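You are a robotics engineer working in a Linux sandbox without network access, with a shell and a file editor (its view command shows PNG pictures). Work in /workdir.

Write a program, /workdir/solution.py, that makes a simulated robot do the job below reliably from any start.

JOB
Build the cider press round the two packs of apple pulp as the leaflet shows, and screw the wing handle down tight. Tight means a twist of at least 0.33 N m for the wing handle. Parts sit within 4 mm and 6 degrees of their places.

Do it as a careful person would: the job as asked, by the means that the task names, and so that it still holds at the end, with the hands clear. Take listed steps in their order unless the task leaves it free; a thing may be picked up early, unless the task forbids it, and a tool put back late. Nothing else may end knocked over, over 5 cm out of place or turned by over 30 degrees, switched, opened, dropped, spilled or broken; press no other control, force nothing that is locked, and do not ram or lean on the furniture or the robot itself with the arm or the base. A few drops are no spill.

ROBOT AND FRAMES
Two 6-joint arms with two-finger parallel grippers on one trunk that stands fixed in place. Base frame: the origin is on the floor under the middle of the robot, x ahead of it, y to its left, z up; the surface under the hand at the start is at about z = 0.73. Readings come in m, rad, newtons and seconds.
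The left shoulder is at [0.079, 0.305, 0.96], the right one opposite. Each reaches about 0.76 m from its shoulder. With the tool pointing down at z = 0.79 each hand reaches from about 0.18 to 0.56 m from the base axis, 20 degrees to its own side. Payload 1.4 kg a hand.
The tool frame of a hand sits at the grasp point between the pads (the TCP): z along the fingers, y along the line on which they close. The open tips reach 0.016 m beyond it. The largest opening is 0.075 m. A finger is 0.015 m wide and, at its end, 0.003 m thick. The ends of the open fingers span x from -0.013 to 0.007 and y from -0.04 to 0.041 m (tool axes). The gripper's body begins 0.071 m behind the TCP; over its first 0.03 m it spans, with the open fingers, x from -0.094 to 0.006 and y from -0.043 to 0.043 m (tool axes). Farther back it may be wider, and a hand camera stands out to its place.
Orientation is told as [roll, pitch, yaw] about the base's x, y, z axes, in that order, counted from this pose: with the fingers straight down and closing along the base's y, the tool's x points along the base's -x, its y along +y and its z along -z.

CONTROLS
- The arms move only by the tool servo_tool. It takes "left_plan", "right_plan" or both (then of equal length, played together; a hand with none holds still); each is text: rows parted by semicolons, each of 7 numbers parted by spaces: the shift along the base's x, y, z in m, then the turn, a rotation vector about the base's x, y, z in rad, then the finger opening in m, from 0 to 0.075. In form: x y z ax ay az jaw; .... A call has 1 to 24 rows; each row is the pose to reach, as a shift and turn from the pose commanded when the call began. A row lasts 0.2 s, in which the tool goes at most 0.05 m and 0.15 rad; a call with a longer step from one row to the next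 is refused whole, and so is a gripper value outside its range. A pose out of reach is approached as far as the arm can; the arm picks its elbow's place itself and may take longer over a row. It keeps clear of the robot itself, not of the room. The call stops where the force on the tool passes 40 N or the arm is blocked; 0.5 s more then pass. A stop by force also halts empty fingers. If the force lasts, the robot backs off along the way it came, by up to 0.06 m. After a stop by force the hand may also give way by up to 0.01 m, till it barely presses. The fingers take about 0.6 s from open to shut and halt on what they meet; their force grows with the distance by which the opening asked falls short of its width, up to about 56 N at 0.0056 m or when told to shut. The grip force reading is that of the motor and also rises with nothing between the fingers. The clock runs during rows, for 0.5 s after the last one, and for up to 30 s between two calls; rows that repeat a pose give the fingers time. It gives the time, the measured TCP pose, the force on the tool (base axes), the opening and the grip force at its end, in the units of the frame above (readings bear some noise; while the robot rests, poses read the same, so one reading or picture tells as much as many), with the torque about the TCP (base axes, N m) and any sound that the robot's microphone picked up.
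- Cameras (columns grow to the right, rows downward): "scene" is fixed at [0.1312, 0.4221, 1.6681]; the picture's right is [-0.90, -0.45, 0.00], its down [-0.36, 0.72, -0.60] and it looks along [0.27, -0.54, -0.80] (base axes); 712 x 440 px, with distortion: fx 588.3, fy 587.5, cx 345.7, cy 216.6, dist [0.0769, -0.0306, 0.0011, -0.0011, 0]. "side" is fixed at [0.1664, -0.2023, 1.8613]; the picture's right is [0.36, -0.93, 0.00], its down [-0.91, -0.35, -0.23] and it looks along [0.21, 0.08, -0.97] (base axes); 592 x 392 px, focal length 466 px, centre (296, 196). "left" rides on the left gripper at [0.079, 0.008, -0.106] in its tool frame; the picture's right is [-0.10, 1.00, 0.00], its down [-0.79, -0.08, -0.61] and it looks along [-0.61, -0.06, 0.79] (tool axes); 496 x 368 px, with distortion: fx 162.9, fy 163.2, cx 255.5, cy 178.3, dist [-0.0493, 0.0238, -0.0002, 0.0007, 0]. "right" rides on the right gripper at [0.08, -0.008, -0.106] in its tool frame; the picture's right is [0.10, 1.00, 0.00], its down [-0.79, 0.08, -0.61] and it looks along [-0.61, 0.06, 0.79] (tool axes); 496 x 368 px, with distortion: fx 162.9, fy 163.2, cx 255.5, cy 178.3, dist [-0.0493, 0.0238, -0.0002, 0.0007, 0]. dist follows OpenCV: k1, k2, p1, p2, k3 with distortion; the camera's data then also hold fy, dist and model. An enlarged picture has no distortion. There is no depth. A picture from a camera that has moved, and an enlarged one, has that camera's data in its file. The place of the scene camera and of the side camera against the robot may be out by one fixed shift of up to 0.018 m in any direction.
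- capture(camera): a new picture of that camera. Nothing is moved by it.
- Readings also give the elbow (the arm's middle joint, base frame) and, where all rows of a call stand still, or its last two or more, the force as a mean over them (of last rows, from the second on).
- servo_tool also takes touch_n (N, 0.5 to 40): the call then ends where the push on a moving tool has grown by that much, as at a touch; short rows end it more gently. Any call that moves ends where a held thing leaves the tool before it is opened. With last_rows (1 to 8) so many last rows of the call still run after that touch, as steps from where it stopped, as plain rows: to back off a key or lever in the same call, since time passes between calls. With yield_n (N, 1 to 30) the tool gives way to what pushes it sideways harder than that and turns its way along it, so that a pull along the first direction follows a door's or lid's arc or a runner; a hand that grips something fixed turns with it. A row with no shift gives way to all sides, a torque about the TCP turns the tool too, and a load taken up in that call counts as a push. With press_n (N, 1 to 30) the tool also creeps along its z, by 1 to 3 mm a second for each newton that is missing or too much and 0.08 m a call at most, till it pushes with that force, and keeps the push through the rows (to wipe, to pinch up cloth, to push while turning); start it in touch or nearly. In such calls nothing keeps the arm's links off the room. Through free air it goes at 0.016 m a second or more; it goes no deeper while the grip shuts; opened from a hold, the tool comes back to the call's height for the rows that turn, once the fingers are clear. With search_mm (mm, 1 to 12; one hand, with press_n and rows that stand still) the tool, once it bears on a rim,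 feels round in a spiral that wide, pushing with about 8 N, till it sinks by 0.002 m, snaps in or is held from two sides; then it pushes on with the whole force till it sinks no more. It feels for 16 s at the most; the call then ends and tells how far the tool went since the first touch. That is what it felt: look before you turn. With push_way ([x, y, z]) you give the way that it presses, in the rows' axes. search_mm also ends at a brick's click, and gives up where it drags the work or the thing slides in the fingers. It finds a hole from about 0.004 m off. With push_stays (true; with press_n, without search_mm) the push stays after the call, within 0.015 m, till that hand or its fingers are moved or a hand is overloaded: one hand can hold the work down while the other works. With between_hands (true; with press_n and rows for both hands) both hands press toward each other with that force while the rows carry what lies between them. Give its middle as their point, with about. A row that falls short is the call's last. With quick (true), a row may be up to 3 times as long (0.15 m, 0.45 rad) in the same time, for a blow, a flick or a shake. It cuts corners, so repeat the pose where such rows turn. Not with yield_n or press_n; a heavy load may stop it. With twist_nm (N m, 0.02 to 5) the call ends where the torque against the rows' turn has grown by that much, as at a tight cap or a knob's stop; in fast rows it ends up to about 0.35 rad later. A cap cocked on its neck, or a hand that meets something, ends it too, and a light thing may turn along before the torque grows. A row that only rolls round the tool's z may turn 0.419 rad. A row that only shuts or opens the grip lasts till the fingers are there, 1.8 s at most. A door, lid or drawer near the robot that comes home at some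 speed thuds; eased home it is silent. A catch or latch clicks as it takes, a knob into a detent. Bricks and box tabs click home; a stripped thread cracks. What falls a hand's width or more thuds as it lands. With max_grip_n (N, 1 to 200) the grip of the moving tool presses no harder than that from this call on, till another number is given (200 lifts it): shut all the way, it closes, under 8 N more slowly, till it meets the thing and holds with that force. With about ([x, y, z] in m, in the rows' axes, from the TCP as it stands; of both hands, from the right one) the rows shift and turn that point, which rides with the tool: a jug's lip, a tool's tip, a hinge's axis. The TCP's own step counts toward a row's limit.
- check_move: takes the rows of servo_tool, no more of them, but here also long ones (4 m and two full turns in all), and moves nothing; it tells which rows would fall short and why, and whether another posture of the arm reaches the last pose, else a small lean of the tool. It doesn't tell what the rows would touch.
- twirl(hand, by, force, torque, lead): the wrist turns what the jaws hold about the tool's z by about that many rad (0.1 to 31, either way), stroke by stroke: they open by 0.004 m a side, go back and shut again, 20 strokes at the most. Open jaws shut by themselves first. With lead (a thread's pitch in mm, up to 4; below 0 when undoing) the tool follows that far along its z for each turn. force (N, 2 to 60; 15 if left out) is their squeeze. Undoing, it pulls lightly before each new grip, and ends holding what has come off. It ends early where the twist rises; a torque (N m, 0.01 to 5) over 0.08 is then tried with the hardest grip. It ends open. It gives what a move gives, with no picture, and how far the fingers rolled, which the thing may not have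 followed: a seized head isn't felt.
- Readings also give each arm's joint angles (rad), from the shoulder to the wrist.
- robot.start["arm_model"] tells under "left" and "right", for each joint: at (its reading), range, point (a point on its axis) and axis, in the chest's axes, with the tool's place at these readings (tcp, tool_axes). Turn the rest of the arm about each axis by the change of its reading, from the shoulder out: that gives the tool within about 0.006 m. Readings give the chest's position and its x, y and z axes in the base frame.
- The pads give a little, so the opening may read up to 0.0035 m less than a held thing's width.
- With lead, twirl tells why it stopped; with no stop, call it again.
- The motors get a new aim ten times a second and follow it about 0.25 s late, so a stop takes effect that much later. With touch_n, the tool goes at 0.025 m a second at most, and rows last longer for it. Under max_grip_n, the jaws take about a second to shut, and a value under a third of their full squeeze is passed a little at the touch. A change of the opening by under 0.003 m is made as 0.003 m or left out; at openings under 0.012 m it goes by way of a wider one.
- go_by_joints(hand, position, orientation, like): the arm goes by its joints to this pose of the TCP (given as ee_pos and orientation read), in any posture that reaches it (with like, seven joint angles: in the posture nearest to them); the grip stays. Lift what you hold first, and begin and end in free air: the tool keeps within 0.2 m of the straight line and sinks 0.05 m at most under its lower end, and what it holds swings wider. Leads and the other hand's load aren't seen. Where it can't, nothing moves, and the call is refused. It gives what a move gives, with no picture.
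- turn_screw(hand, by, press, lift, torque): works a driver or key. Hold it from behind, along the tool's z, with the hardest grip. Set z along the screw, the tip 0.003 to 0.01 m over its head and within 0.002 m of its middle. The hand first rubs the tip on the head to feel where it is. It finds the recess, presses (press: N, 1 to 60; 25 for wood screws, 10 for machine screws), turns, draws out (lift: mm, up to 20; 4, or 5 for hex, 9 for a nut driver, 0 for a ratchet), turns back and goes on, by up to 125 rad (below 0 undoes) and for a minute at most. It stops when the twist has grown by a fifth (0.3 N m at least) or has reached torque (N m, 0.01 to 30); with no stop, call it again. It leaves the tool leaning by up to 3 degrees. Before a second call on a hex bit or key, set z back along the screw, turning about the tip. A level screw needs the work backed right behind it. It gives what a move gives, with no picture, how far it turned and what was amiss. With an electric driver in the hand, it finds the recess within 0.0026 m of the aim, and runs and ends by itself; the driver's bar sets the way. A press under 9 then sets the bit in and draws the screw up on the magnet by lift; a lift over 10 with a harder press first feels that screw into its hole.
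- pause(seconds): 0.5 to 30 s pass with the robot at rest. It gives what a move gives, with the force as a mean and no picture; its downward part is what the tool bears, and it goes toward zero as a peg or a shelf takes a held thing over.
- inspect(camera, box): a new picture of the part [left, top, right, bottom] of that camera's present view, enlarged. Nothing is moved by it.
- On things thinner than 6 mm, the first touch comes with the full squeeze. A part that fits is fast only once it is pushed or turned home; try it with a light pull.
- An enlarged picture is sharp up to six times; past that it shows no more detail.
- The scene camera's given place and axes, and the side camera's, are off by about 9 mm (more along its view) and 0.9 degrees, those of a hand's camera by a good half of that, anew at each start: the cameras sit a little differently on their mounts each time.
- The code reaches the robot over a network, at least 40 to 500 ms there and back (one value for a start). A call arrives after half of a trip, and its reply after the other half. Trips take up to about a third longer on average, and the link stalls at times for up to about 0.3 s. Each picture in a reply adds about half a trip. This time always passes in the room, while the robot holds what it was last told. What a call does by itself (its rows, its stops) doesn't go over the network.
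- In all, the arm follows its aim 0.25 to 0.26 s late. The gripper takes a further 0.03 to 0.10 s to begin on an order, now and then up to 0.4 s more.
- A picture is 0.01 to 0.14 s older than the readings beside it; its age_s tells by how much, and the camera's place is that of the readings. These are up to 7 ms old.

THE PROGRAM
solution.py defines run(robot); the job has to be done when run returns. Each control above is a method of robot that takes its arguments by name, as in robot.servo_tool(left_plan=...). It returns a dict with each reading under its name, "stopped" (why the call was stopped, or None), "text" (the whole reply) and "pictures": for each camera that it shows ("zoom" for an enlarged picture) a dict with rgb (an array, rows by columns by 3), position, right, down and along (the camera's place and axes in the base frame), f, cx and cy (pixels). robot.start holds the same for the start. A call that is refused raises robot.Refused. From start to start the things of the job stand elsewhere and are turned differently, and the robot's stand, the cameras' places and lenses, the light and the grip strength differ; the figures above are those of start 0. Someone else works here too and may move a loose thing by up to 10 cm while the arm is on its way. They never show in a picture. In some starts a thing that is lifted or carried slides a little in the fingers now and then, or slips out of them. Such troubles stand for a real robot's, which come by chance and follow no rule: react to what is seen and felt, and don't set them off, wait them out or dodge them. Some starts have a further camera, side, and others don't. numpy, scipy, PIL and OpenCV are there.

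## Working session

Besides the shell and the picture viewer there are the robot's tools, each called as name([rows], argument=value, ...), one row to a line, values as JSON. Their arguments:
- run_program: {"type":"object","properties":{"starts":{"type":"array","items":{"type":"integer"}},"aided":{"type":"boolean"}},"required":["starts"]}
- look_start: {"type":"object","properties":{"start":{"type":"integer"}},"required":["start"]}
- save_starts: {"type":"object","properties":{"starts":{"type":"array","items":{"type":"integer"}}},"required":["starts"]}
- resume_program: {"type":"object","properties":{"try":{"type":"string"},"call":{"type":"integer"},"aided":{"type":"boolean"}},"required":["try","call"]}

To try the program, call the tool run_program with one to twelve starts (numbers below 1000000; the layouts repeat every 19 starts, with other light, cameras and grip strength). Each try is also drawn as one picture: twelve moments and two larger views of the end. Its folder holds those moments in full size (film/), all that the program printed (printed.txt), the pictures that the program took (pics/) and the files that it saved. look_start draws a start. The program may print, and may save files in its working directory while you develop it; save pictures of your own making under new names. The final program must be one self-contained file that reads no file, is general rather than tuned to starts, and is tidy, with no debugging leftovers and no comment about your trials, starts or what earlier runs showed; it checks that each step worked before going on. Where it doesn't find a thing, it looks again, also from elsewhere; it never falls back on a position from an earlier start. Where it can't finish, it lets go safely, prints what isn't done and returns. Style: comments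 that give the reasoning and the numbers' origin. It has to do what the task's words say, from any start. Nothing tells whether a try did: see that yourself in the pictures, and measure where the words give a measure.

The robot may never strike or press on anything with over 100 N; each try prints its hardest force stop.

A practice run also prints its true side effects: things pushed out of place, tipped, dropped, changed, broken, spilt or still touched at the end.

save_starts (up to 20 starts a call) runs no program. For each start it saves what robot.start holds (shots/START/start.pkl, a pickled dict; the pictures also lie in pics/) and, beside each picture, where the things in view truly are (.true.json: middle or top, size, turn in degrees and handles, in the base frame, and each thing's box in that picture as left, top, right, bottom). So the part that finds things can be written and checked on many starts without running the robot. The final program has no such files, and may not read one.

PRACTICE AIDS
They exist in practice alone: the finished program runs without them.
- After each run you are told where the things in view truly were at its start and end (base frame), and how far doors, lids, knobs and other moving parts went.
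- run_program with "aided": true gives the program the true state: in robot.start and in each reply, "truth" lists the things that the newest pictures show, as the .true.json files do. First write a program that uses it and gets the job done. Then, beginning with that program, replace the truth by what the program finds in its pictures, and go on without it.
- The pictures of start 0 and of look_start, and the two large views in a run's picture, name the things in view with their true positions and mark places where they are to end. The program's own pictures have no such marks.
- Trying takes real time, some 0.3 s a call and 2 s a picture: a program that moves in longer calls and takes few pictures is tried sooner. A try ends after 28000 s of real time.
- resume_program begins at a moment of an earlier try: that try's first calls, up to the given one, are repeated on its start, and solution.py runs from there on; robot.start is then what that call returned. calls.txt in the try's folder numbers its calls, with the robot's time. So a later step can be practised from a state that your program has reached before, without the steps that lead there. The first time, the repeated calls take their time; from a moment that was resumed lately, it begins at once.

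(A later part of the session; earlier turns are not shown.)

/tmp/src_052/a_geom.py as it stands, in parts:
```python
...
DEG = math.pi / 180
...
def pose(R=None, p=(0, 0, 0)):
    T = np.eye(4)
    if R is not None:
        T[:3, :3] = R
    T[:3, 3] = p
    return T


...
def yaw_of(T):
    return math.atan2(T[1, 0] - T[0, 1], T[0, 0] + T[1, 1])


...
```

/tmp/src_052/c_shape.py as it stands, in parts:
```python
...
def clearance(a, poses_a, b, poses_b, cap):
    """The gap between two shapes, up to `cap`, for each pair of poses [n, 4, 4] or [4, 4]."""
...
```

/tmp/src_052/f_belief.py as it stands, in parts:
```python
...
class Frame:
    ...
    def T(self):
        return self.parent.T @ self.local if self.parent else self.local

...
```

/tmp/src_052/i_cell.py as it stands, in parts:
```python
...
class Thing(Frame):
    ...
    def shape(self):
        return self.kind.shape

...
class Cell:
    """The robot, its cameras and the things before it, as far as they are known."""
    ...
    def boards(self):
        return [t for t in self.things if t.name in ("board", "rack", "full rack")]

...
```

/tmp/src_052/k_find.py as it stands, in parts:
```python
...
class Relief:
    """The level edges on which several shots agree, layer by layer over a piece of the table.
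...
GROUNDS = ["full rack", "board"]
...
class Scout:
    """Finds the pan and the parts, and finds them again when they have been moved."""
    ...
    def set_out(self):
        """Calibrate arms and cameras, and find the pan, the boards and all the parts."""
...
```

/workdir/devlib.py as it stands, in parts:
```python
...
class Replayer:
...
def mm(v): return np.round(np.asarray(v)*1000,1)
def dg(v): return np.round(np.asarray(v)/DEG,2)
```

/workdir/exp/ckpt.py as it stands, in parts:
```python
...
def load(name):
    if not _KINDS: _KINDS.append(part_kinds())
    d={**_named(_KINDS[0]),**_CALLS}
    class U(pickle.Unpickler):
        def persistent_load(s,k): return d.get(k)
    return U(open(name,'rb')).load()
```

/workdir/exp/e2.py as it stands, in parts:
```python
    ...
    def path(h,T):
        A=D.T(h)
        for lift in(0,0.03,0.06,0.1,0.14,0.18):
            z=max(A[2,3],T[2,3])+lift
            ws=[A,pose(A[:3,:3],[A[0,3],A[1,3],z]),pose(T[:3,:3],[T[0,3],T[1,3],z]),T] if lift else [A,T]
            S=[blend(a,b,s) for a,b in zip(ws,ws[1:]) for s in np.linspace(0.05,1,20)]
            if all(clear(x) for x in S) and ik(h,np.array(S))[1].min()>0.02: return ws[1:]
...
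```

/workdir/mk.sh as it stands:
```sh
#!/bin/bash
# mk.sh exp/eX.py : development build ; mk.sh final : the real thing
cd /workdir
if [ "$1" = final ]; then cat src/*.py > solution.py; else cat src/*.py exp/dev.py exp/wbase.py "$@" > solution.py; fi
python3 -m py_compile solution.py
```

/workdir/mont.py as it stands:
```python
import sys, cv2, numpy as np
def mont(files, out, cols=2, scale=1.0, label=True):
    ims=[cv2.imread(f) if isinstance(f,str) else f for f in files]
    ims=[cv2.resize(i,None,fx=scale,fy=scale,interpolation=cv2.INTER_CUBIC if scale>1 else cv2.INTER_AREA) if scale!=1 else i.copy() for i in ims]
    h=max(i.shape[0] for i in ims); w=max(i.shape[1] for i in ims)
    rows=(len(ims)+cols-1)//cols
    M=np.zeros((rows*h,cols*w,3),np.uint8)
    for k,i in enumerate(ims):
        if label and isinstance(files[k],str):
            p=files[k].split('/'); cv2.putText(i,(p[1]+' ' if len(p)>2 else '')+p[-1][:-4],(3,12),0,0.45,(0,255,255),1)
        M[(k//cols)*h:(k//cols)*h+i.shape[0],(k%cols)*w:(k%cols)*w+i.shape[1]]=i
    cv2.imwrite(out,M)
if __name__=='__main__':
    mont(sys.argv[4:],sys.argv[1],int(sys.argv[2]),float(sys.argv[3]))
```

View /workdir/runs/052_start90/film.png

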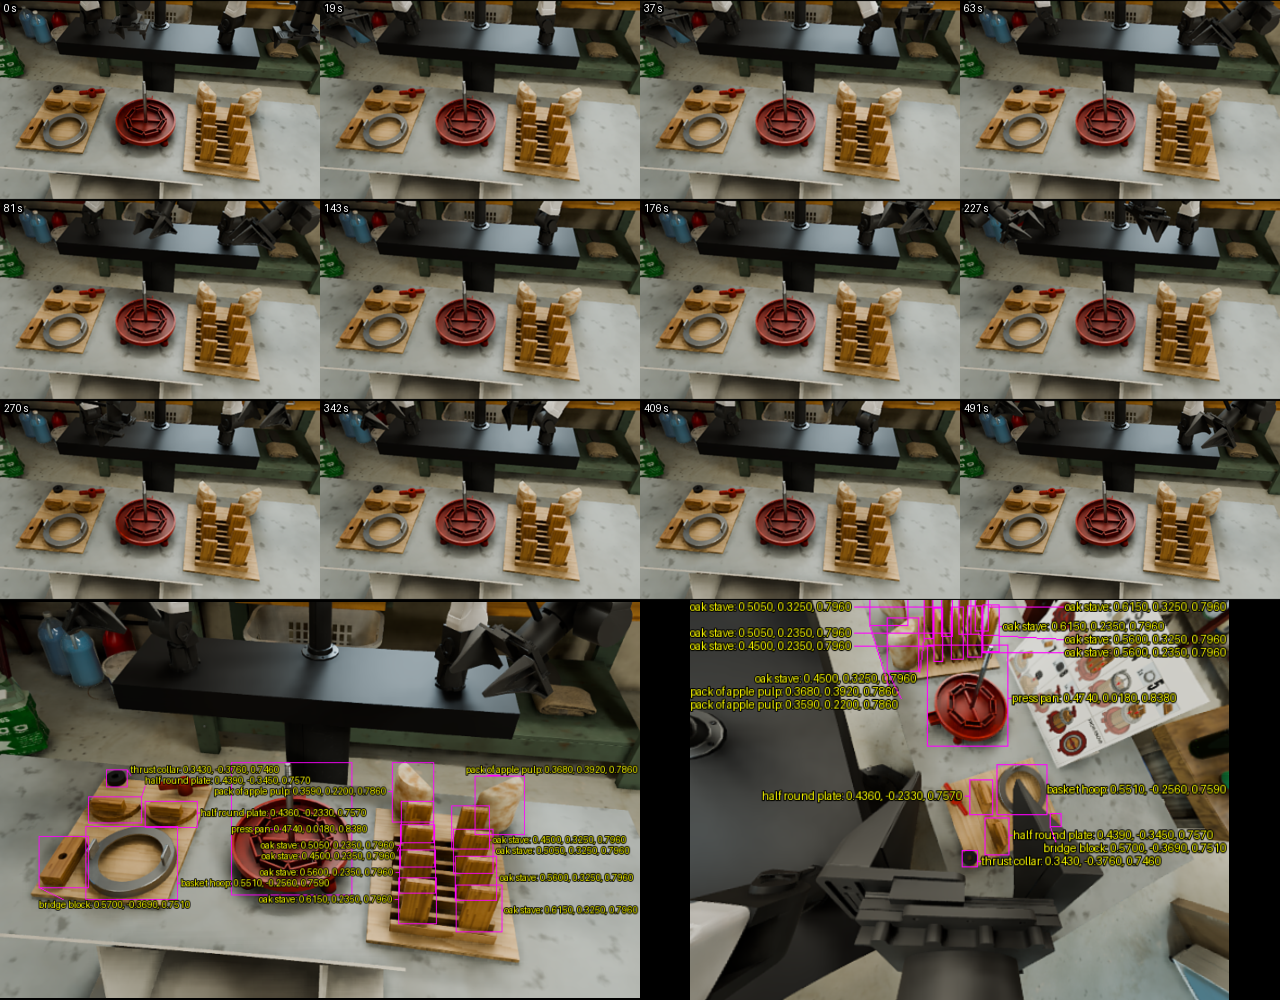

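```bash
cd /workdir && cat lg; grep -c . runs/052_start90/log.txt; grep -v '  see' runs/052_start90/log.txt | head -20 | cut -c1-200; grep '  see' runs/052_start90/log.txt | head -60 | cut -c1-130; ls exp | tr '\n' ' '; cat devlib.py
```

```text
#!/bin/bash
# lg RUN [pattern]: condensed log
f=$(ls -d /workdir/runs/$1* | head -1)/log.txt
grep -E "${2:-PLAN|SEATED|BAD|REVISED|False|>>|Trouble|Lost|Error|TROUBLE|WING}" $f | cut -c1-${W:-165}
81
231 Traceback (most recent call last):
  File "solution.py", line 3318, in run
    try: main(REC,s)
         ~~~~^^^^^^^
  File "solution.py", line 3417, in main
    w,steps,*held=begin(robot); WW,STEPS=w,steps; out=[]
                  ~~~~~^^^^^^^
  File "solution.py", line 3365, in begin
    c=Cell(robot); sc=Scout(c); sc.set_out(); return Worker(c,sc),leaflet_steps()
                                ~~~~~~~~~~^^
  File "solution.py", line 1818, in set_out
    rack = next(t for t in self.find(GROUNDS + PARTS) if t.name == "full rack")
                           ~~~~~~~~~^^^^^^^^^^^^^^^^^
  File "solution.py", line 1884, in find
    raise Trouble("not to be seen: " + ", ".join(wanted))
<run_path>.Trouble: not to be seen: full rack

 11   see 9 scene pan q0.69 n187 s5 [15.9 14.4 15.4] [0.6  0.26 3.91] 
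 11   see 10 left pan q0.71 n189 s4 [ -0.6 -14.9  -1. ] [-0.17 -0.51 -1.65] 
 11   see 11 side pan q0.74 n187 s3 [  8.4   3.7 -21.9] [0.2  0.08 0.42] 
 12   see 12 scene leaflet q0.43 n9 s0 [ 1.5  0.1 -0. ] [0.01 0.05 2.16] 
 13   see 13 side leaflet q0.25 n28 s0 [0.6 0.3 0.2] [ 0.   -0.1  -0.03] BAD
 16   see 16 left pan q0.76 n184 s3 [4.8 2.5 1.2] [ 0.29  0.09 -0.46] 
 18   see 18 left pan q0.73 n187 s0 [-1.  -1.3  0.1] [-0.11  0.12  0.01] 
 20   see 20 left pan q0.67 n191 s0 [-1.7 -0.6 -0.8] [ 0.06  0.08 -0.07] 
 25   see 25 left pan q0.67 n109 s1 [ 0.3 -0.4 -0.5] [0.09 0.19 0.06] 
 28   see 28 left pan q0.62 n187 s1 [-2.1  0.1 -1. ] [ 0.1   0.14 -0.15] 
 32   see 32 left pan q0.74 n156 s1 [-1.3  1.4 -1. ] [0.1  0.28 0.06] 
 38   see 38 right pan q0.68 n192 s4 [9.5 2.  3.4] [ 1.02 -0.16 -0.  ] 
 40   see 40 right pan q0.74 n189 s2 [ 5.1 -0.2  0.8] [ 0.11 -0.41 -0.29] 
 42   see 42 right pan q0.61 n188 s1 [-3.7 -1.9 -7.4] [-0.52  0.58  0.18] 
 47   see 47 right pan q0.77 n30 s0 [-0.8  1.3  0.5] [0.15 0.08 0.06] 
 50   see 50 right pan q0.57 n189 s2 [-2.5  1.  -1. ] [-0.09  0.2   0.21] 
 53   see 53 right pan q0.74 n170 s4 [-2.6 -1.8 -2.2] [-0.07  0.05 -0.03] 
 58   see 58 left pan q0.59 n183 s0 [-0.4 -0.3  0.6] [-0.09 -0.02 -0.05] 
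 67   see 67 left pan q0.74 n189 s1 [1.3 2.5 0. ] [ 0.18 -0.12  0.1 ] 
 69   see 69 left pan q0.72 n189 s0 [0.5 0.5 0.4] [-0.03  0.02  0.09] 
 71   see 71 left pan q0.69 n98 s1 [ 0.1  1.  -0.4] [ 0.2  -0.02  0.01] 
 75   see 75 left pan q0.66 n169 s1 [-0.4  1.3 -0.5] [ 0.07  0.02 -0.  ] 
 79   see 79 left pan q0.75 n50 s1 [-0.9  1.2  0.4] [0.1  0.06 0.  ] 
 82   see 82 left pan q0.66 n175 s1 [ 0.4  0.9 -1.1] [0.16 0.01 0.05] 
 87   see 87 right pan q0.62 n186 s0 [ 0.5 -0.6 -0.7] [-0.08 -0.07 -0.03] 
 89   see 89 right pan q0.74 n190 s2 [-1.9  0.6  0.1] [0.16 0.17 0.17] 
 92   see 92 right pan q0.72 n157 s2 [ 1.3 -0.9  1. ] [-0.14 -0.18 -0.05] 
 96   see 96 right pan q0.58 n188 s1 [-0.2 -1.3 -1.1] [-0.12  0.04 -0.03] 
100   see 100 right pan q0.71 n72 s4 [-1.7  2.6 -1.2] [0.22 0.17 0.09] 
103   see 103 right pan q0.58 n190 s1 [-0.1 -0.7  0.2] [-0.11  0.05  0.04] 
108   see 108 left pan q0.75 n182 s1 [-0.3 -1.1  0.4] [-0.08 -0.09 -0.14] 
110   see 110 left pan q0.75 n188 s0 [1.2 0.2 0.2] [ 0.02 -0.1  -0.04] 
113   see 113 left pan q0.74 n23 s0 [-0.5 -1.   0.5] [-0.13  0.04 -0.01] 
118   see 118 left pan q0.63 n64 s1 [ 0.7 -0.7  1. ] [-0.11 -0.08  0.01] 
121   see 121 left pan q0.71 n166 s1 [-1.  -0.7  0.5] [-0.07  0.11 -0.05] 
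124   see 124 left pan q0.74 n104 s2 [-1.2  0.8  0.1] [0.17 0.11 0.05] 
129   see 129 right pan q0.74 n184 s2 [-0.2  1.5 -1.1] [ 0.13 -0.08 -0.02] 
132   see 132 right pan q0.68 n188 s2 [-0.4 -0.4  0.8] [ 0.14 -0.06 -0.04] 
134   see 134 right pan q0.86 n4 s2 [-0.  -2.4 -0.7] [-0.17  0.02 -0.08] 
138   see 138 right pan q0.70 n183 s1 [0.3 0.2 1.4] [ 0.   -0.    0.02] 
141   see 141 right pan q0.54 n180 s2 [0.  1.5 2.5] [ 0.14  0.03 -0.02] 
146   see 146 right pan q0.65 n151 s1 [-0.2  1.6 -0.2] [0.16 0.04 0.03] 
150   see 150 left pan q0.74 n189 s2 [-0.2  1.6 -0.9] [0.02 0.18 0.16] 
152   see 152 left pan q0.73 n180 s1 [-0.5 -0.7  0.7] [-0.12  0.1  -0.  ] 
154   see 154 left pan q0.61 n145 s2 [-0.7 -0.8  2.1] [-0.08  0.06 -0.06] 
159   see 159 left pan q0.68 n32 s1 [-0.4 -1.3  1.3] [-0.2  -0.03 -0.01] 
162   see 162 left pan q0.69 n191 s1 [-0.5 -0.8  0.7] [-0.13  0.08 -0.06] 
165   see 165 left pan q0.70 n170 s3 [-1.4 -2.2  0.3] [-0.08  0.06 -0.23] 
171   see 171 right pan q0.63 n185 s0 [ 0.6 -0.5 -0.2] [-0.11 -0.07 -0.02] 
173   see 173 right pan q0.76 n182 s3 [ 1.2 -0.3 -1. ] [ 0.02 -0.12 -0.16] 
175   see 175 right pan q0.61 n186 s2 [-0.4  0.6  2. ] [0.14 0.01 0.07] 
182   see 182 right pan q0.74 n174 s1 [-0.1 -1.2 -0.4] [ 0.03  0.02 -0.08] 
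185   see 185 right pan q0.57 n189 s0 [ 0.4 -0.5 -0.6] [-0.1  -0.08 -0.  ] 
192   see 192 left pan q0.74 n189 s1 [ 1.1  1.  -0.1] [ 0.06 -0.09  0.09] 
195   see 195 left pan q0.73 n190 s1 [ 0.2  1.2 -0.4] [0.09 0.02 0.1 ] 
198   see 198 left pan q0.70 n129 s1 [-1.2 -0.3 -0. ] [ 0.02  0.11 -0.04] 
202   see 202 left pan q0.68 n171 s0 [-0.6  0.4  0. ] [-0.02  0.03  0.01] 
206   see 206 left pan q0.70 n41 s0 [-0.6 -0.5 -0.1] [-0.04  0.03 -0.02] 
209   see 209 left pan q0.66 n190 s2 [-0.3 -1.3  0.4] [-0.19  0.12 -0.07] 
213   see 213 right pan q0.67 n191 s3 [ 0.7 -1.1 -0.9] [-0.11  0.06 -0.22] 
base.py ckpt.py dev.py e1.py e2.py e3.py e4.py e5.py e6.py e7.py e8.py e9.py t1.py t10.py t11.py t12.py t13.py t2.py t3.py t4.py t9.py w1.py w2.py w3.py wbase.py import pickle,glob,json,sys,os
for _f in sorted(glob.glob('/workdir/src/*.py')): exec(compile(open(_f).read(),_f,'exec'))
exec(open('/workdir/exp/ckpt.py').read())
from mont import mont
np.set_printoptions(precision=4,suppress=True,linewidth=170)
def loadpics(run):
    log,pics=pickle.load(open(glob.glob(f'/workdir/runs/{run}*/log.pkl')[0],'rb'))
    for p in pics: p['rgb']=cv2.imdecode(p['png'],1)
    return log,pics
def samples(v,shape,T,occ=(),idx=None):
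    """T: part in camera frame"""
    eye=inv(T)[:3,3]; P,Dn,ids,sharp=shape.outline(eye)
    Pc=apply(T,P); px=v.project(Pc); t=v.project(Pc+1e-4*Dn@T[:3,:3].T)-px; L=np.linalg.norm(t,axis=1)
    n=(t/(L[:,None]+1e-12))[:,::-1]*[-1,1]
    if idx is None:
        Ps=apply(T,sharp); dist=np.linalg.norm(Ps,axis=1)
        ok=v.inside(px)&(Pc[:,2]>0.02)&(L>0.25e-4*v.focal[0]/Pc[:,2])
        for sh,To in [(shape,T)]+list(occ):
            Ti=inv(To); ok&=sh.depth(Ti[:3,3],(Ps/dist[:,None])@Ti[:3,:3].T,0.0006)>dist-0.0012
        idx=np.nonzero(ok)[0]
    return Pc[idx],px[idx],n[idx],idx
def jac(v,Pc,c):
    px=v.project(Pc); J=[]
    for k in range(6):
        e=np.eye(3)[k%3]*1e-6
        J.append((v.project(Pc+(e if k<3 else np.cross(e,Pc-c)))-px)/1e-6)
    return np.stack(J,-1)
def bump(T,d,c): return shifted(turned(T,d[3:],c),d[:3])
def match1(v,px,n,sig):
    off,s=v.edges_near(px,n,int(2.5*sig+2)); w=s*np.exp(-0.5*(off/sig)**2); k=w.argmax(1); r=np.arange(len(px))
    return off[r,k],w[r,k]
def refine(v,shape,T,sigs=(6,4,3,2,1.5,1.2,1.2),occ=(),prior=(0.02,0.2)):
    for sig in sigs:
        Pc,px,n,_=samples(v,shape,T,occ)
        if len(px)<10: return T,0
        c=Pc.mean(0); J=np.einsum('nij,ni->nj',jac(v,Pc,c),n); r,w=match1(v,px,n,sig)
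        T=bump(T,np.linalg.solve(J.T@(J*w[:,None])/sig**2+np.diag(np.repeat(prior,3)**-2.),J.T@(w*r)/sig**2),c)
    return T,w.mean()
def draw(v,items,scale=1.0,label='',occ=(),gamma=1.0):
    im=cv2.resize((255*(v.rgb[:,:,::-1]/255.)**gamma).astype(np.uint8),None,fx=scale,fy=scale,interpolation=cv2.INTER_CUBIC)
    for k,(sh,T) in enumerate(items):
        Pc,px,n,_=samples(v,sh,T,[x for j,x in enumerate(items) if j!=k]+list(occ))
        for p in (px+.5)*scale-.5: cv2.circle(im,(int(round(p[0]*16)),int(round(p[1]*16))),8,(0,255,0),-1,cv2.LINE_AA,4)
    cv2.putText(im,label,(3,15),0,0.6,(0,255,255),2); return im
def rectify(v,T,o,a,b,ext,res=0.0002,grid=0.01,gamma=0.7):
    """T part in camera; plane o+s*a+t*b; ext=(s0,s1,t0,t1); t upward in picture"""
    s=np.arange(ext[0],ext[1],res); t=np.arange(ext[3],ext[2],-res); S,Tt=np.meshgrid(s,t)
    P=np.array(o)+S[...,None]*np.array(a)+Tt[...,None]*np.array(b)
    im=cv2.remap(v.rgb[:,:,::-1].copy(),v.project(apply(T,P)).astype(np.float32),None,cv2.INTER_CUBIC)
    im=(255*(im/255.)**gamma).astype(np.uint8); ov=im.copy()
    for g in np.arange(np.ceil(ext[0]/grid),ext[1]/grid):
        x=int(round((g*grid-ext[0])/res)); cv2.line(ov,(x,0),(x,9999),(255,255,0),1); cv2.putText(im,'%d'%round(g*grid*1000),(x+1,10),0,0.35,(255,255,255))
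    for g in np.arange(np.ceil(ext[2]/grid),ext[3]/grid):
        y=int(round((ext[3]-g*grid)/res)); cv2.line(ov,(0,y),(9999,y),(255,255,0),1); cv2.putText(im,'%d'%round(g*grid*1000),(1,y-1),0,0.35,(255,255,255))
    return cv2.addWeighted(im,0.7,ov,0.3,0)
def truth(s):
    d={}
    for f in glob.glob(f'/workdir/shots/{s}/pics/*.true.json'):
        for t in json.load(open(f))['things']: d[(t['name'],tuple(t['centre']))]=t
    return list(d.values())
def true_pan(s):
    t=[t for t in truth(s) if 'pan' in t['name']][0]; a=(t['yaw']+90)*DEG
    return pose(rz(a),[*t['centre'][:2],0.73])@pose(None,[0.0125,0,0])
def recs(run):
    f=open(glob.glob(f'/workdir/runs/{run}*/rec.pkl')[0],'rb'); out=[]
    while True:
        try: out.append(pickle.load(f))
        except EOFError: return out
def recview(R,n):
    p=dict(next(iter(R[n][2]['pictures'].values()))); p['rgb']=cv2.imdecode(p['rgb'],1); return View(p)
def fitparams(make,P,free,obs,sigs=(3,2,1.5,1.2,1.2),prior=0.003):
    """make(P)->Shape ; obs=[[view,X,occluders]]; poses are refined too. Samples are matched by nearest point when counts differ."""
    from scipy.spatial import cKDTree
    P=dict(P); P0=dict(P)
    for sig in sigs:
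        sh=make(P); shs=[make({**P,k:P[k]+2e-5}) for k in free]; m=len(free)
        A=np.eye(m)/prior**2; b=-np.array([P[k]-P0[k] for k in free])/prior**2; keep=[]
        for o in obs:
            v,X,occ=o; Pc,px,n,idx=samples(v,sh,X,occ)
            if len(px)<10: continue
            c=Pc.mean(0); J=np.einsum('nij,ni->nj',jac(v,Pc,c),n); r,w=match1(v,px,n,sig); w=w/sig**2/5
            eye=inv(X)[:3,3]; K=[]
            for s2 in shs:
                Q=apply(X,s2.outline(eye)[0]); d,j=cKDTree(Q).query(Pc); K.append(np.where(d<2e-4,((v.project(Q[j])-px)*n).sum(1)/2e-5,0))
            K=np.array(K).T; H=J.T@(J*w[:,None])+np.diag(np.repeat([.01,.1],3)**-2.); B=J.T@(K*w[:,None]); g=J.T@(w*r); Hi=np.linalg.inv(H)
            A+=K.T@(K*w[:,None])-B.T@Hi@B; b+=K.T@(w*r)-B.T@Hi@g; keep.append((o,Hi,B,g,c,(w*sig**2*5).mean()))
        d=np.linalg.solve(A,b)
        for k,x in zip(free,d): P[k]+=x
        for o,Hi,B,g,c,_ in keep: o[1]=bump(o[1],Hi@(g-B@d),c)
    sd=np.sqrt(np.diag(np.linalg.inv(A)))
    print(' '.join('%s=%.1f(%.1f)'%(k,P[k]*1000,s*1000) for k,s in zip(free,sd)),'q %.3f'%np.mean([k[-1] for k in keep])); return P
class Replayer:
    class Refused(Exception): pass
    def __init__(s,run,n): s.R=recs(run); s.n=n; s.start=s.dec(s.R[n][2])
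    def dec(s,r):
        r=dict(r); r['pictures']={c:{**p,'rgb':cv2.imdecode(p['rgb'],1)} for c,p in r['pictures'].items()}; return r
    def __getattr__(s,name):
        def f(**k):
            s.n+=1
            assert s.n<len(s.R) and s.R[s.n][0]==name,('diverged',s.n,name)
            return s.dec(s.R[s.n][2])
        return f
def reload_at(run,n):
    global REC
    REC=Replayer(run,n); return load(glob.glob('/workdir/runs/%s*/ck%d.pkl'%(run,n))[0])
def mm(v): return np.round(np.asarray(v)*1000,1)
def dg(v): return np.round(np.asarray(v)/DEG,2)
```

```bash
cd /workdir && ./mk.sh final && grep -nE "open\(|pickle|log\(|/workdir|truth" solution.py | head; wc -l solution.py
```

```text
415:    c = np.log(cv2.GaussianBlur(rgb.astype(np.float32), (0, 0), 0.7) + 60) * 1.35
3250 solution.py
```

run_program(starts=[94])

```text
start 94: the program ran to its end; ended at 1933 s after 1078 calls; force stops 0; side effects: none; picture: runs/053_start94/film.png
truly, at the start (base frame, m): press pan middle [0.529, 0.067, 0.838], turned -89.0 degrees; oak stave middle [0.606, 0.441, 0.796], turned -85.0 degrees; oak stave middle [0.614, 0.351, 0.796], turned -85.0 degrees; oak stave middle [0.552, 0.436, 0.796], turned -85.0 degrees; oak stave middle [0.559, 0.346, 0.796], turned -85.0 degrees; oak stave middle [0.497, 0.431, 0.796], turned -85.0 degrees; oak stave middle [0.505, 0.341, 0.796], turned -85.0 degrees; oak stave middle [0.442, 0.426, 0.796], turned -85.0 degrees; oak stave middle [0.45, 0.337, 0.796], turned -85.0 degrees; pack of apple pulp middle [0.39, 0.553, 0.75], turned 177.0 degrees; half round plate middle [0.459, -0.146, 0.757], turned -90.0 degrees; pack of apple pulp middle [0.37, 0.305, 0.786], turned 45.0 degrees; half round plate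 middle [0.371, -0.169, 0.757], turned -12.0 degrees; basket hoop middle [0.583, -0.157, 0.759], turned 2.0 degrees; bridge block middle [0.589, -0.285, 0.751], turned -90.0 degrees; thrust collar middle [0.455, -0.257, 0.746], turned 68.0 degrees
truly, at the end (base frame, m): press pan middle [0.529, 0.067, 0.838], turned -89.0 degrees; oak stave middle [0.598, 0.092, 0.817], turned 113.0 degrees; oak stave middle [0.485, 0.09, 0.817], turned -112.0 degrees; oak stave middle [0.485, 0.043, 0.817], turned 113.0 degrees; oak stave middle [0.518, 0.124, 0.817], turned 23.0 degrees; oak stave middle [0.519, 0.01, 0.817], turned 158.0 degrees; oak stave middle [0.565, 0.125, 0.817], turned -22.0 degrees; oak stave middle [0.566, 0.011, 0.817], turned -157.0 degrees; oak stave middle [0.599, 0.044, 0.817], turned -112.0 degrees; pack of apple pulp middle [0.513, 0.07, 0.807], turned 91.0 degrees; half round plate middle [0.57, 0.069, 0.872], turned -90.0 degrees; pack of apple pulp middle [0.57, 0.069, 0.807], turned -90.0 degrees; half round plate middle [0.511, 0.068, 0.872], turned 90.0 degrees; basket hoop middle [0.543, 0.067, 0.881], turned 91.0 degrees; bridge block middle [0.542, 0.066, 0.903], turned -90.0 degrees; thrust collar middle [0.542, 0.066, 0.922], turned 23.0 degrees
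The press is built and the wing handle is tight.
```

```bash
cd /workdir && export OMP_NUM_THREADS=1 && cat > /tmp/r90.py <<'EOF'
import sys; sys.path.insert(0,'/workdir')
from devlib import *
import devlib,time
r=Replayer('052_start90',0); c=Cell(r); sc=Scout(c)
_ex=Scout.examine
def ex(self,name,T,shots):
    th,q=_ex(self,name,T,shots)
    if name in GROUNDS: print(r.n,name,'from',np.round(T[:2,3],3),int(yaw_of(T)/DEG),'to',np.round(th.T[:3,3],3),int(yaw_of(th.T)/DEG),'q %.2f'%q,len(shots),flush=True)
    return th,q
Scout.examine=ex
_s=Relief.search
def se(self,shape,*a):
    f=_s(self,shape,*a)
    if shape.radius>0.15: print('search',[(round(s,2),np.round(T[:2,3],3).tolist(),int(yaw_of(T)/DEG)) for s,T in f[:4]])
    return f
Relief.search=se
_v=Scout.views
def views(self,*a):
    if r.n>60:
        print([(t.name,np.round(t.middle,3).tolist(),int(yaw_of(t.T)/DEG)) for t in c.things]); sys.exit()
    return _v(self,*a)
Scout.views=views
try: sc.set_out()
except AssertionError as e: print(e,[(t.name,np.round(t.middle,3).tolist(),int(yaw_of(t.T)/DEG)) for t in c.things])
EOF
time python3 /tmp/r90.py 2>&1 | tail -40
```

```text
search [(0.15, [0.503, 0.272], 0), (0.12, [0.448, 0.272], 0), (0.12, [0.515, 0.272], 180), (0.12, [0.568, 0.272], 180)]
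56 full rack from [0.503 0.272] 0 to [0.503 0.273 0.73 ] 0 q 0.61 12
56 full rack from [0.448 0.272] 0 to [0.448 0.273 0.73 ] 0 q 0.49 12
56 full rack from [0.515 0.272] 180 to [0.514 0.273 0.73 ] -179 q 0.50 12
56 full rack from [0.568 0.272] 180 to [0.568 0.273 0.73 ] -179 q 0.57 12
search [(0.25, [0.487, -0.296], 1), (0.2, [0.503, 0.272], 0), (0.19, [0.475, -0.296], 1), (0.18, [0.512, -0.296], 1)]
56 board from [ 0.487 -0.296] 1 to [ 0.488 -0.296  0.73 ] 1 q 0.59 12
56 board from [0.503 0.272] 0 to [0.503 0.273 0.73 ] 0 q 0.56 12
56 board from [ 0.475 -0.296] 1 to [ 0.481 -0.296  0.73 ] 1 q 0.59 12
56 board from [ 0.512 -0.296] 1 to [ 0.513 -0.295  0.73 ] 1 q 0.47 12
56 board from [ 0.488 -0.296] 1 to [ 0.488 -0.296  0.729] 1 q 0.59 12
search [(0.15, [0.503, 0.272], 0), (0.12, [0.568, 0.272], 180), (0.12, [0.448, 0.272], 0), (0.12, [0.515, 0.272], 180)]
56 full rack from [0.503 0.272] 0 to [0.503 0.273 0.73 ] 0 q 0.61 12
56 full rack from [0.568 0.272] 180 to [0.568 0.273 0.73 ] -179 q 0.57 12
56 full rack from [0.448 0.272] 0 to [0.448 0.273 0.73 ] 0 q 0.49 12
56 full rack from [0.515 0.272] 180 to [0.514 0.273 0.73 ] -179 q 0.49 12
search [(0.16, [0.503, 0.274], 0), (0.14, [0.515, 0.274], 180), (0.14, [0.568, 0.274], 180), (0.13, [0.448, 0.274], 0)]
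64 full rack from [0.503 0.274] 0 to [0.503 0.274 0.73 ] 0 q 0.66 16
64 full rack from [0.515 0.274] 180 to [0.514 0.274 0.73 ] -179 q 0.56 16
64 full rack from [0.568 0.274] 180 to [0.569 0.274 0.73 ] -179 q 0.62 16
64 full rack from [0.49  0.274] 0 to [0.501 0.274 0.73 ] 0 q 0.66 16
[('pan', [0.479, 0.011, 0.838], 4), ('leaflet', [0.719, 0.018, 0.857], 2), ('board', [0.488, -0.296, 0.733], 1), ('hoop', [0.556, -0.265, 0.758], 1), ('wing', [0.361, -0.232, 0.753], 16), ('pack', [0.362, 0.214, 0.786], -55), ('block', [0.576, -0.377, 0.75], 1), ('plate', [0.441, -0.241, 0.756], 1), ('plate', [0.444, -0.353, 0.756], 1), ('pack', [0.371, 0.387, 0.786], 38), ('collar', [0.348, -0.385, 0.744], 0)]
real	0m44.520s
user	0m44.395s
sys	0m0.596s
```

```bash
cd /workdir && export OMP_NUM_THREADS=1 && grep -n -i -B1 -A6 leaflet src/e_parts.py | head -50; grep -n "leaflet" src/*.py | grep -v e_parts; cat >> /tmp/r90.py <<'EOF'
EOF
sed -i 's/print(\[(t.name,np.round(t.middle,3).tolist(),int(yaw_of(t.T)\/DEG)) for t in c.things\]); sys.exit()/T=pose(None,[0.503,0.273,0.73]); print([(t.name,mm(clearance(c.kinds["full rack"].shape,T,t.shape,t.T,0.03)[0])) for t in c.things]); sys.exit()/' /tmp/r90.py; python3 /tmp/r90.py 2>&1 | tail -1; python3 - <<'EOF'
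import sys; sys.path.insert(0,'/workdir')
from devlib import *
for f in sorted(glob.glob('runs/043*'))+sorted(glob.glob('runs/052*')):
    ck=sorted(glob.glob(f+'/ck*.pkl'),key=lambda p:int(p.split('ck')[-1][:-4]))
    if not ck: continue
    w=load(ck[0])[0]; c=w.cell; L=[t for t in c.things if t.name=='leaflet'][0]
    print(f[5:],'leaflet-pan',mm(L.T[:2,3]-c.pan.T[:2,3]),dg(yaw_of(L.T)),'gaps',[mm(clearance(b.shape,b.T,L.shape,L.T,0.1)[0]) for b in c.boards()],[mm(b.T[:2,3]-c.pan.T[:2,3]) for b in c.boards()])
EOF
```

```text
107-
108:def leaflet_shape():
109-    """An A3 card that leans back along x by 31 degrees, with its prop behind it."""
110-    s = Shape(0.012)
111-    s.loft([[[0.15, y, 0], [0, y, 0], [0.153, y, 0.2546]] for y in (-0.21, 0.21)])
112-    s.edges[s.edges[:, 0] > 0.601 * s.edges[:, 2] + 0.001, 14] = 2
113-    return s.done()
114-
--
239-    return {kind.name: kind for kind in (
240:        Kind("pan", pan_shape()), Kind("leaflet", leaflet_shape(), rough=0.002),
241-        Kind("board", board_shape(), rough=0.0006), Kind("rack", board_shape(GROOVES), rough=0.0006),
242-        Kind("full rack", board_shape(GROOVES, RACK_PLACES), rough=0.0008),
243-        Kind("stave", stave_shape(), 2, stave, flips=True), Kind("pack", pack_shape(), 1, pack, 0.0015, flips=True),
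244-        Kind("hoop", hoop_shape(), 2, hoop), Kind("plate", plate_shape(), 1, plate),
245-        Kind("block", block_shape(), 2, block, flips=True), Kind("collar", collar_shape(), 24, collar, flips=True),
246-        Kind("wing", wing_shape(), 2, wing))}
src/k_find.py:194:        leaflet = cell.add("leaflet", None, place, spread6([20, 20, 1], [0.2, 1.5, 4]))
src/k_find.py:197:                cell.look(camera, [leaflet])
src/k_hunt.py:52:        cell, view, leaflet = self.cell, shot.view, self.cell.kinds["leaflet"].shape
src/k_hunt.py:56:        # The leaflet is full of edges, so nothing is sought before it.
src/k_hunt.py:57:        depth = np.min([np.where((d := shape.depth(inv(T)[:3, 3], rays / lengths[:, None] @ T[:3, :3])) < 9, d * (shape is not leaflet), 9)
src/l_plan.py:22:def leaflet_steps():
src/l_plan.py:23:    """The seats of the leaflet's steps 2 to 8. Heights follow from stacking the parts on the pan's floor."""
src/z_job.py:19:    steps = leaflet_steps()
[('pan', np.float64(30.0)), ('leaflet', np.float64(-8.1)), ('board', np.float64(30.0)), ('hoop', np.float64(30.0)), ('wing', np.float64(30.0)), ('pack', np.float64(1.1)), ('block', np.float64(30.0)), ('plate', np.float64(30.0)), ('plate', np.float64(30.0)), ('pack', np.float64(1.1)), ('collar', np.float64(30.0))]
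043_start76 leaflet-pan [159.7   2.1] 0.67 gaps [np.float64(28.5), np.float64(30.4)] [array([ -23.5, -281.7]), array([-27. , 303.8])]
043_start77 leaflet-pan [208.1 -26.1] 0.18 gaps [np.float64(36.7), np.float64(41.1)] [array([ 15.2, 289.4]), array([  13.1, -305.6])]
043_start78 leaflet-pan [190.2   0.8] -3.26 gaps [np.float64(26.7), np.float64(39.0)] [array([  -9.5, -266. ]), array([ -1.9, 333.9])]
043_start79 leaflet-pan [164.9 -39.9] -2.52 gaps [np.float64(47.2), np.float64(25.3)] [array([-32.5, 301.7]), array([ -28.3, -295.1])]
043_start80 leaflet-pan [163.2   7.8] 1.5 gaps [np.float64(27.8), np.float64(49.4)] [array([-30.3, 307.2]), array([ -40.9, -280.1])]
043_start81 leaflet-pan [212.2  -1.8] -0.47 gaps [np.float64(38.0), np.float64(34.5)] [array([  13.1, -290. ]), array([ 26.7, 306.5])]
043_start82 leaflet-pan [157.3 -28.6] 1.91 gaps [np.float64(38.9), np.float64(54.4)] [array([-49.8, 284.6]), array([ -51.8, -311.6])]
043_start83 leaflet-pan [161.4  -9.2] 0.12 gaps [np.float64(24.6), np.float64(23.2)] [array([ -16.3, -272.2]), array([-14.8, 278.3])]
043_start84 leaflet-pan [177.   -5.9] -0.07 gaps [np.float64(38.0), np.float64(40.7)] [array([-18.1, 281.5]), array([ -20.9, -279.9])]
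043_start85 leaflet-pan [166.6 -18.6] 0.04 gaps [np.float64(22.2), np.float64(30.7)] [array([-17. , 279.1]), array([ -20.6, -293.2])]
043_start86 leaflet-pan [153.6  45.1] -1.85 gaps [np.float64(38.4), np.float64(51.3)] [array([-36.5, 354.7]), array([ -64.1, -248.1])]
043_start87 leaflet-pan [147.3   3.7] -1.48 gaps [np.float64(24.8), np.float64(27.9)] [array([ -38.6, -256.9]), array([-34.5, 320.7])]
052_start88 leaflet-pan [192.  -32.6] -3.05 gaps [np.float64(32.5), np.float64(51.9)] [array([ -11.1, -284.6]), array([ -7.9, 287.1])]
052_start89 leaflet-pan [184.9 -34.3] -2.42 gaps [np.float64(35.1), np.float64(19.0)] [array([ -1. , 298.3]), array([   1.7, -285.2])]
052_start91 leaflet-pan [144.9  -1.4] -0.06 gaps [np.float64(26.6), np.float64(29.2)] [array([ -36.4, -295. ]), array([-40.1, 281.4])]
052_start92 leaflet-pan [157.4  17.1] -1.96 gaps [np.float64(34.5), np.float64(43.5)] [array([ -37.9, -274.3]), array([-44.2, 303.9])]
052_start93 leaflet-pan [171.9   6.5] -0.03 gaps [np.float64(25.7), np.float64(39.3)] [array([-15. , 308.5]), array([ -23.3, -289.8])]
```

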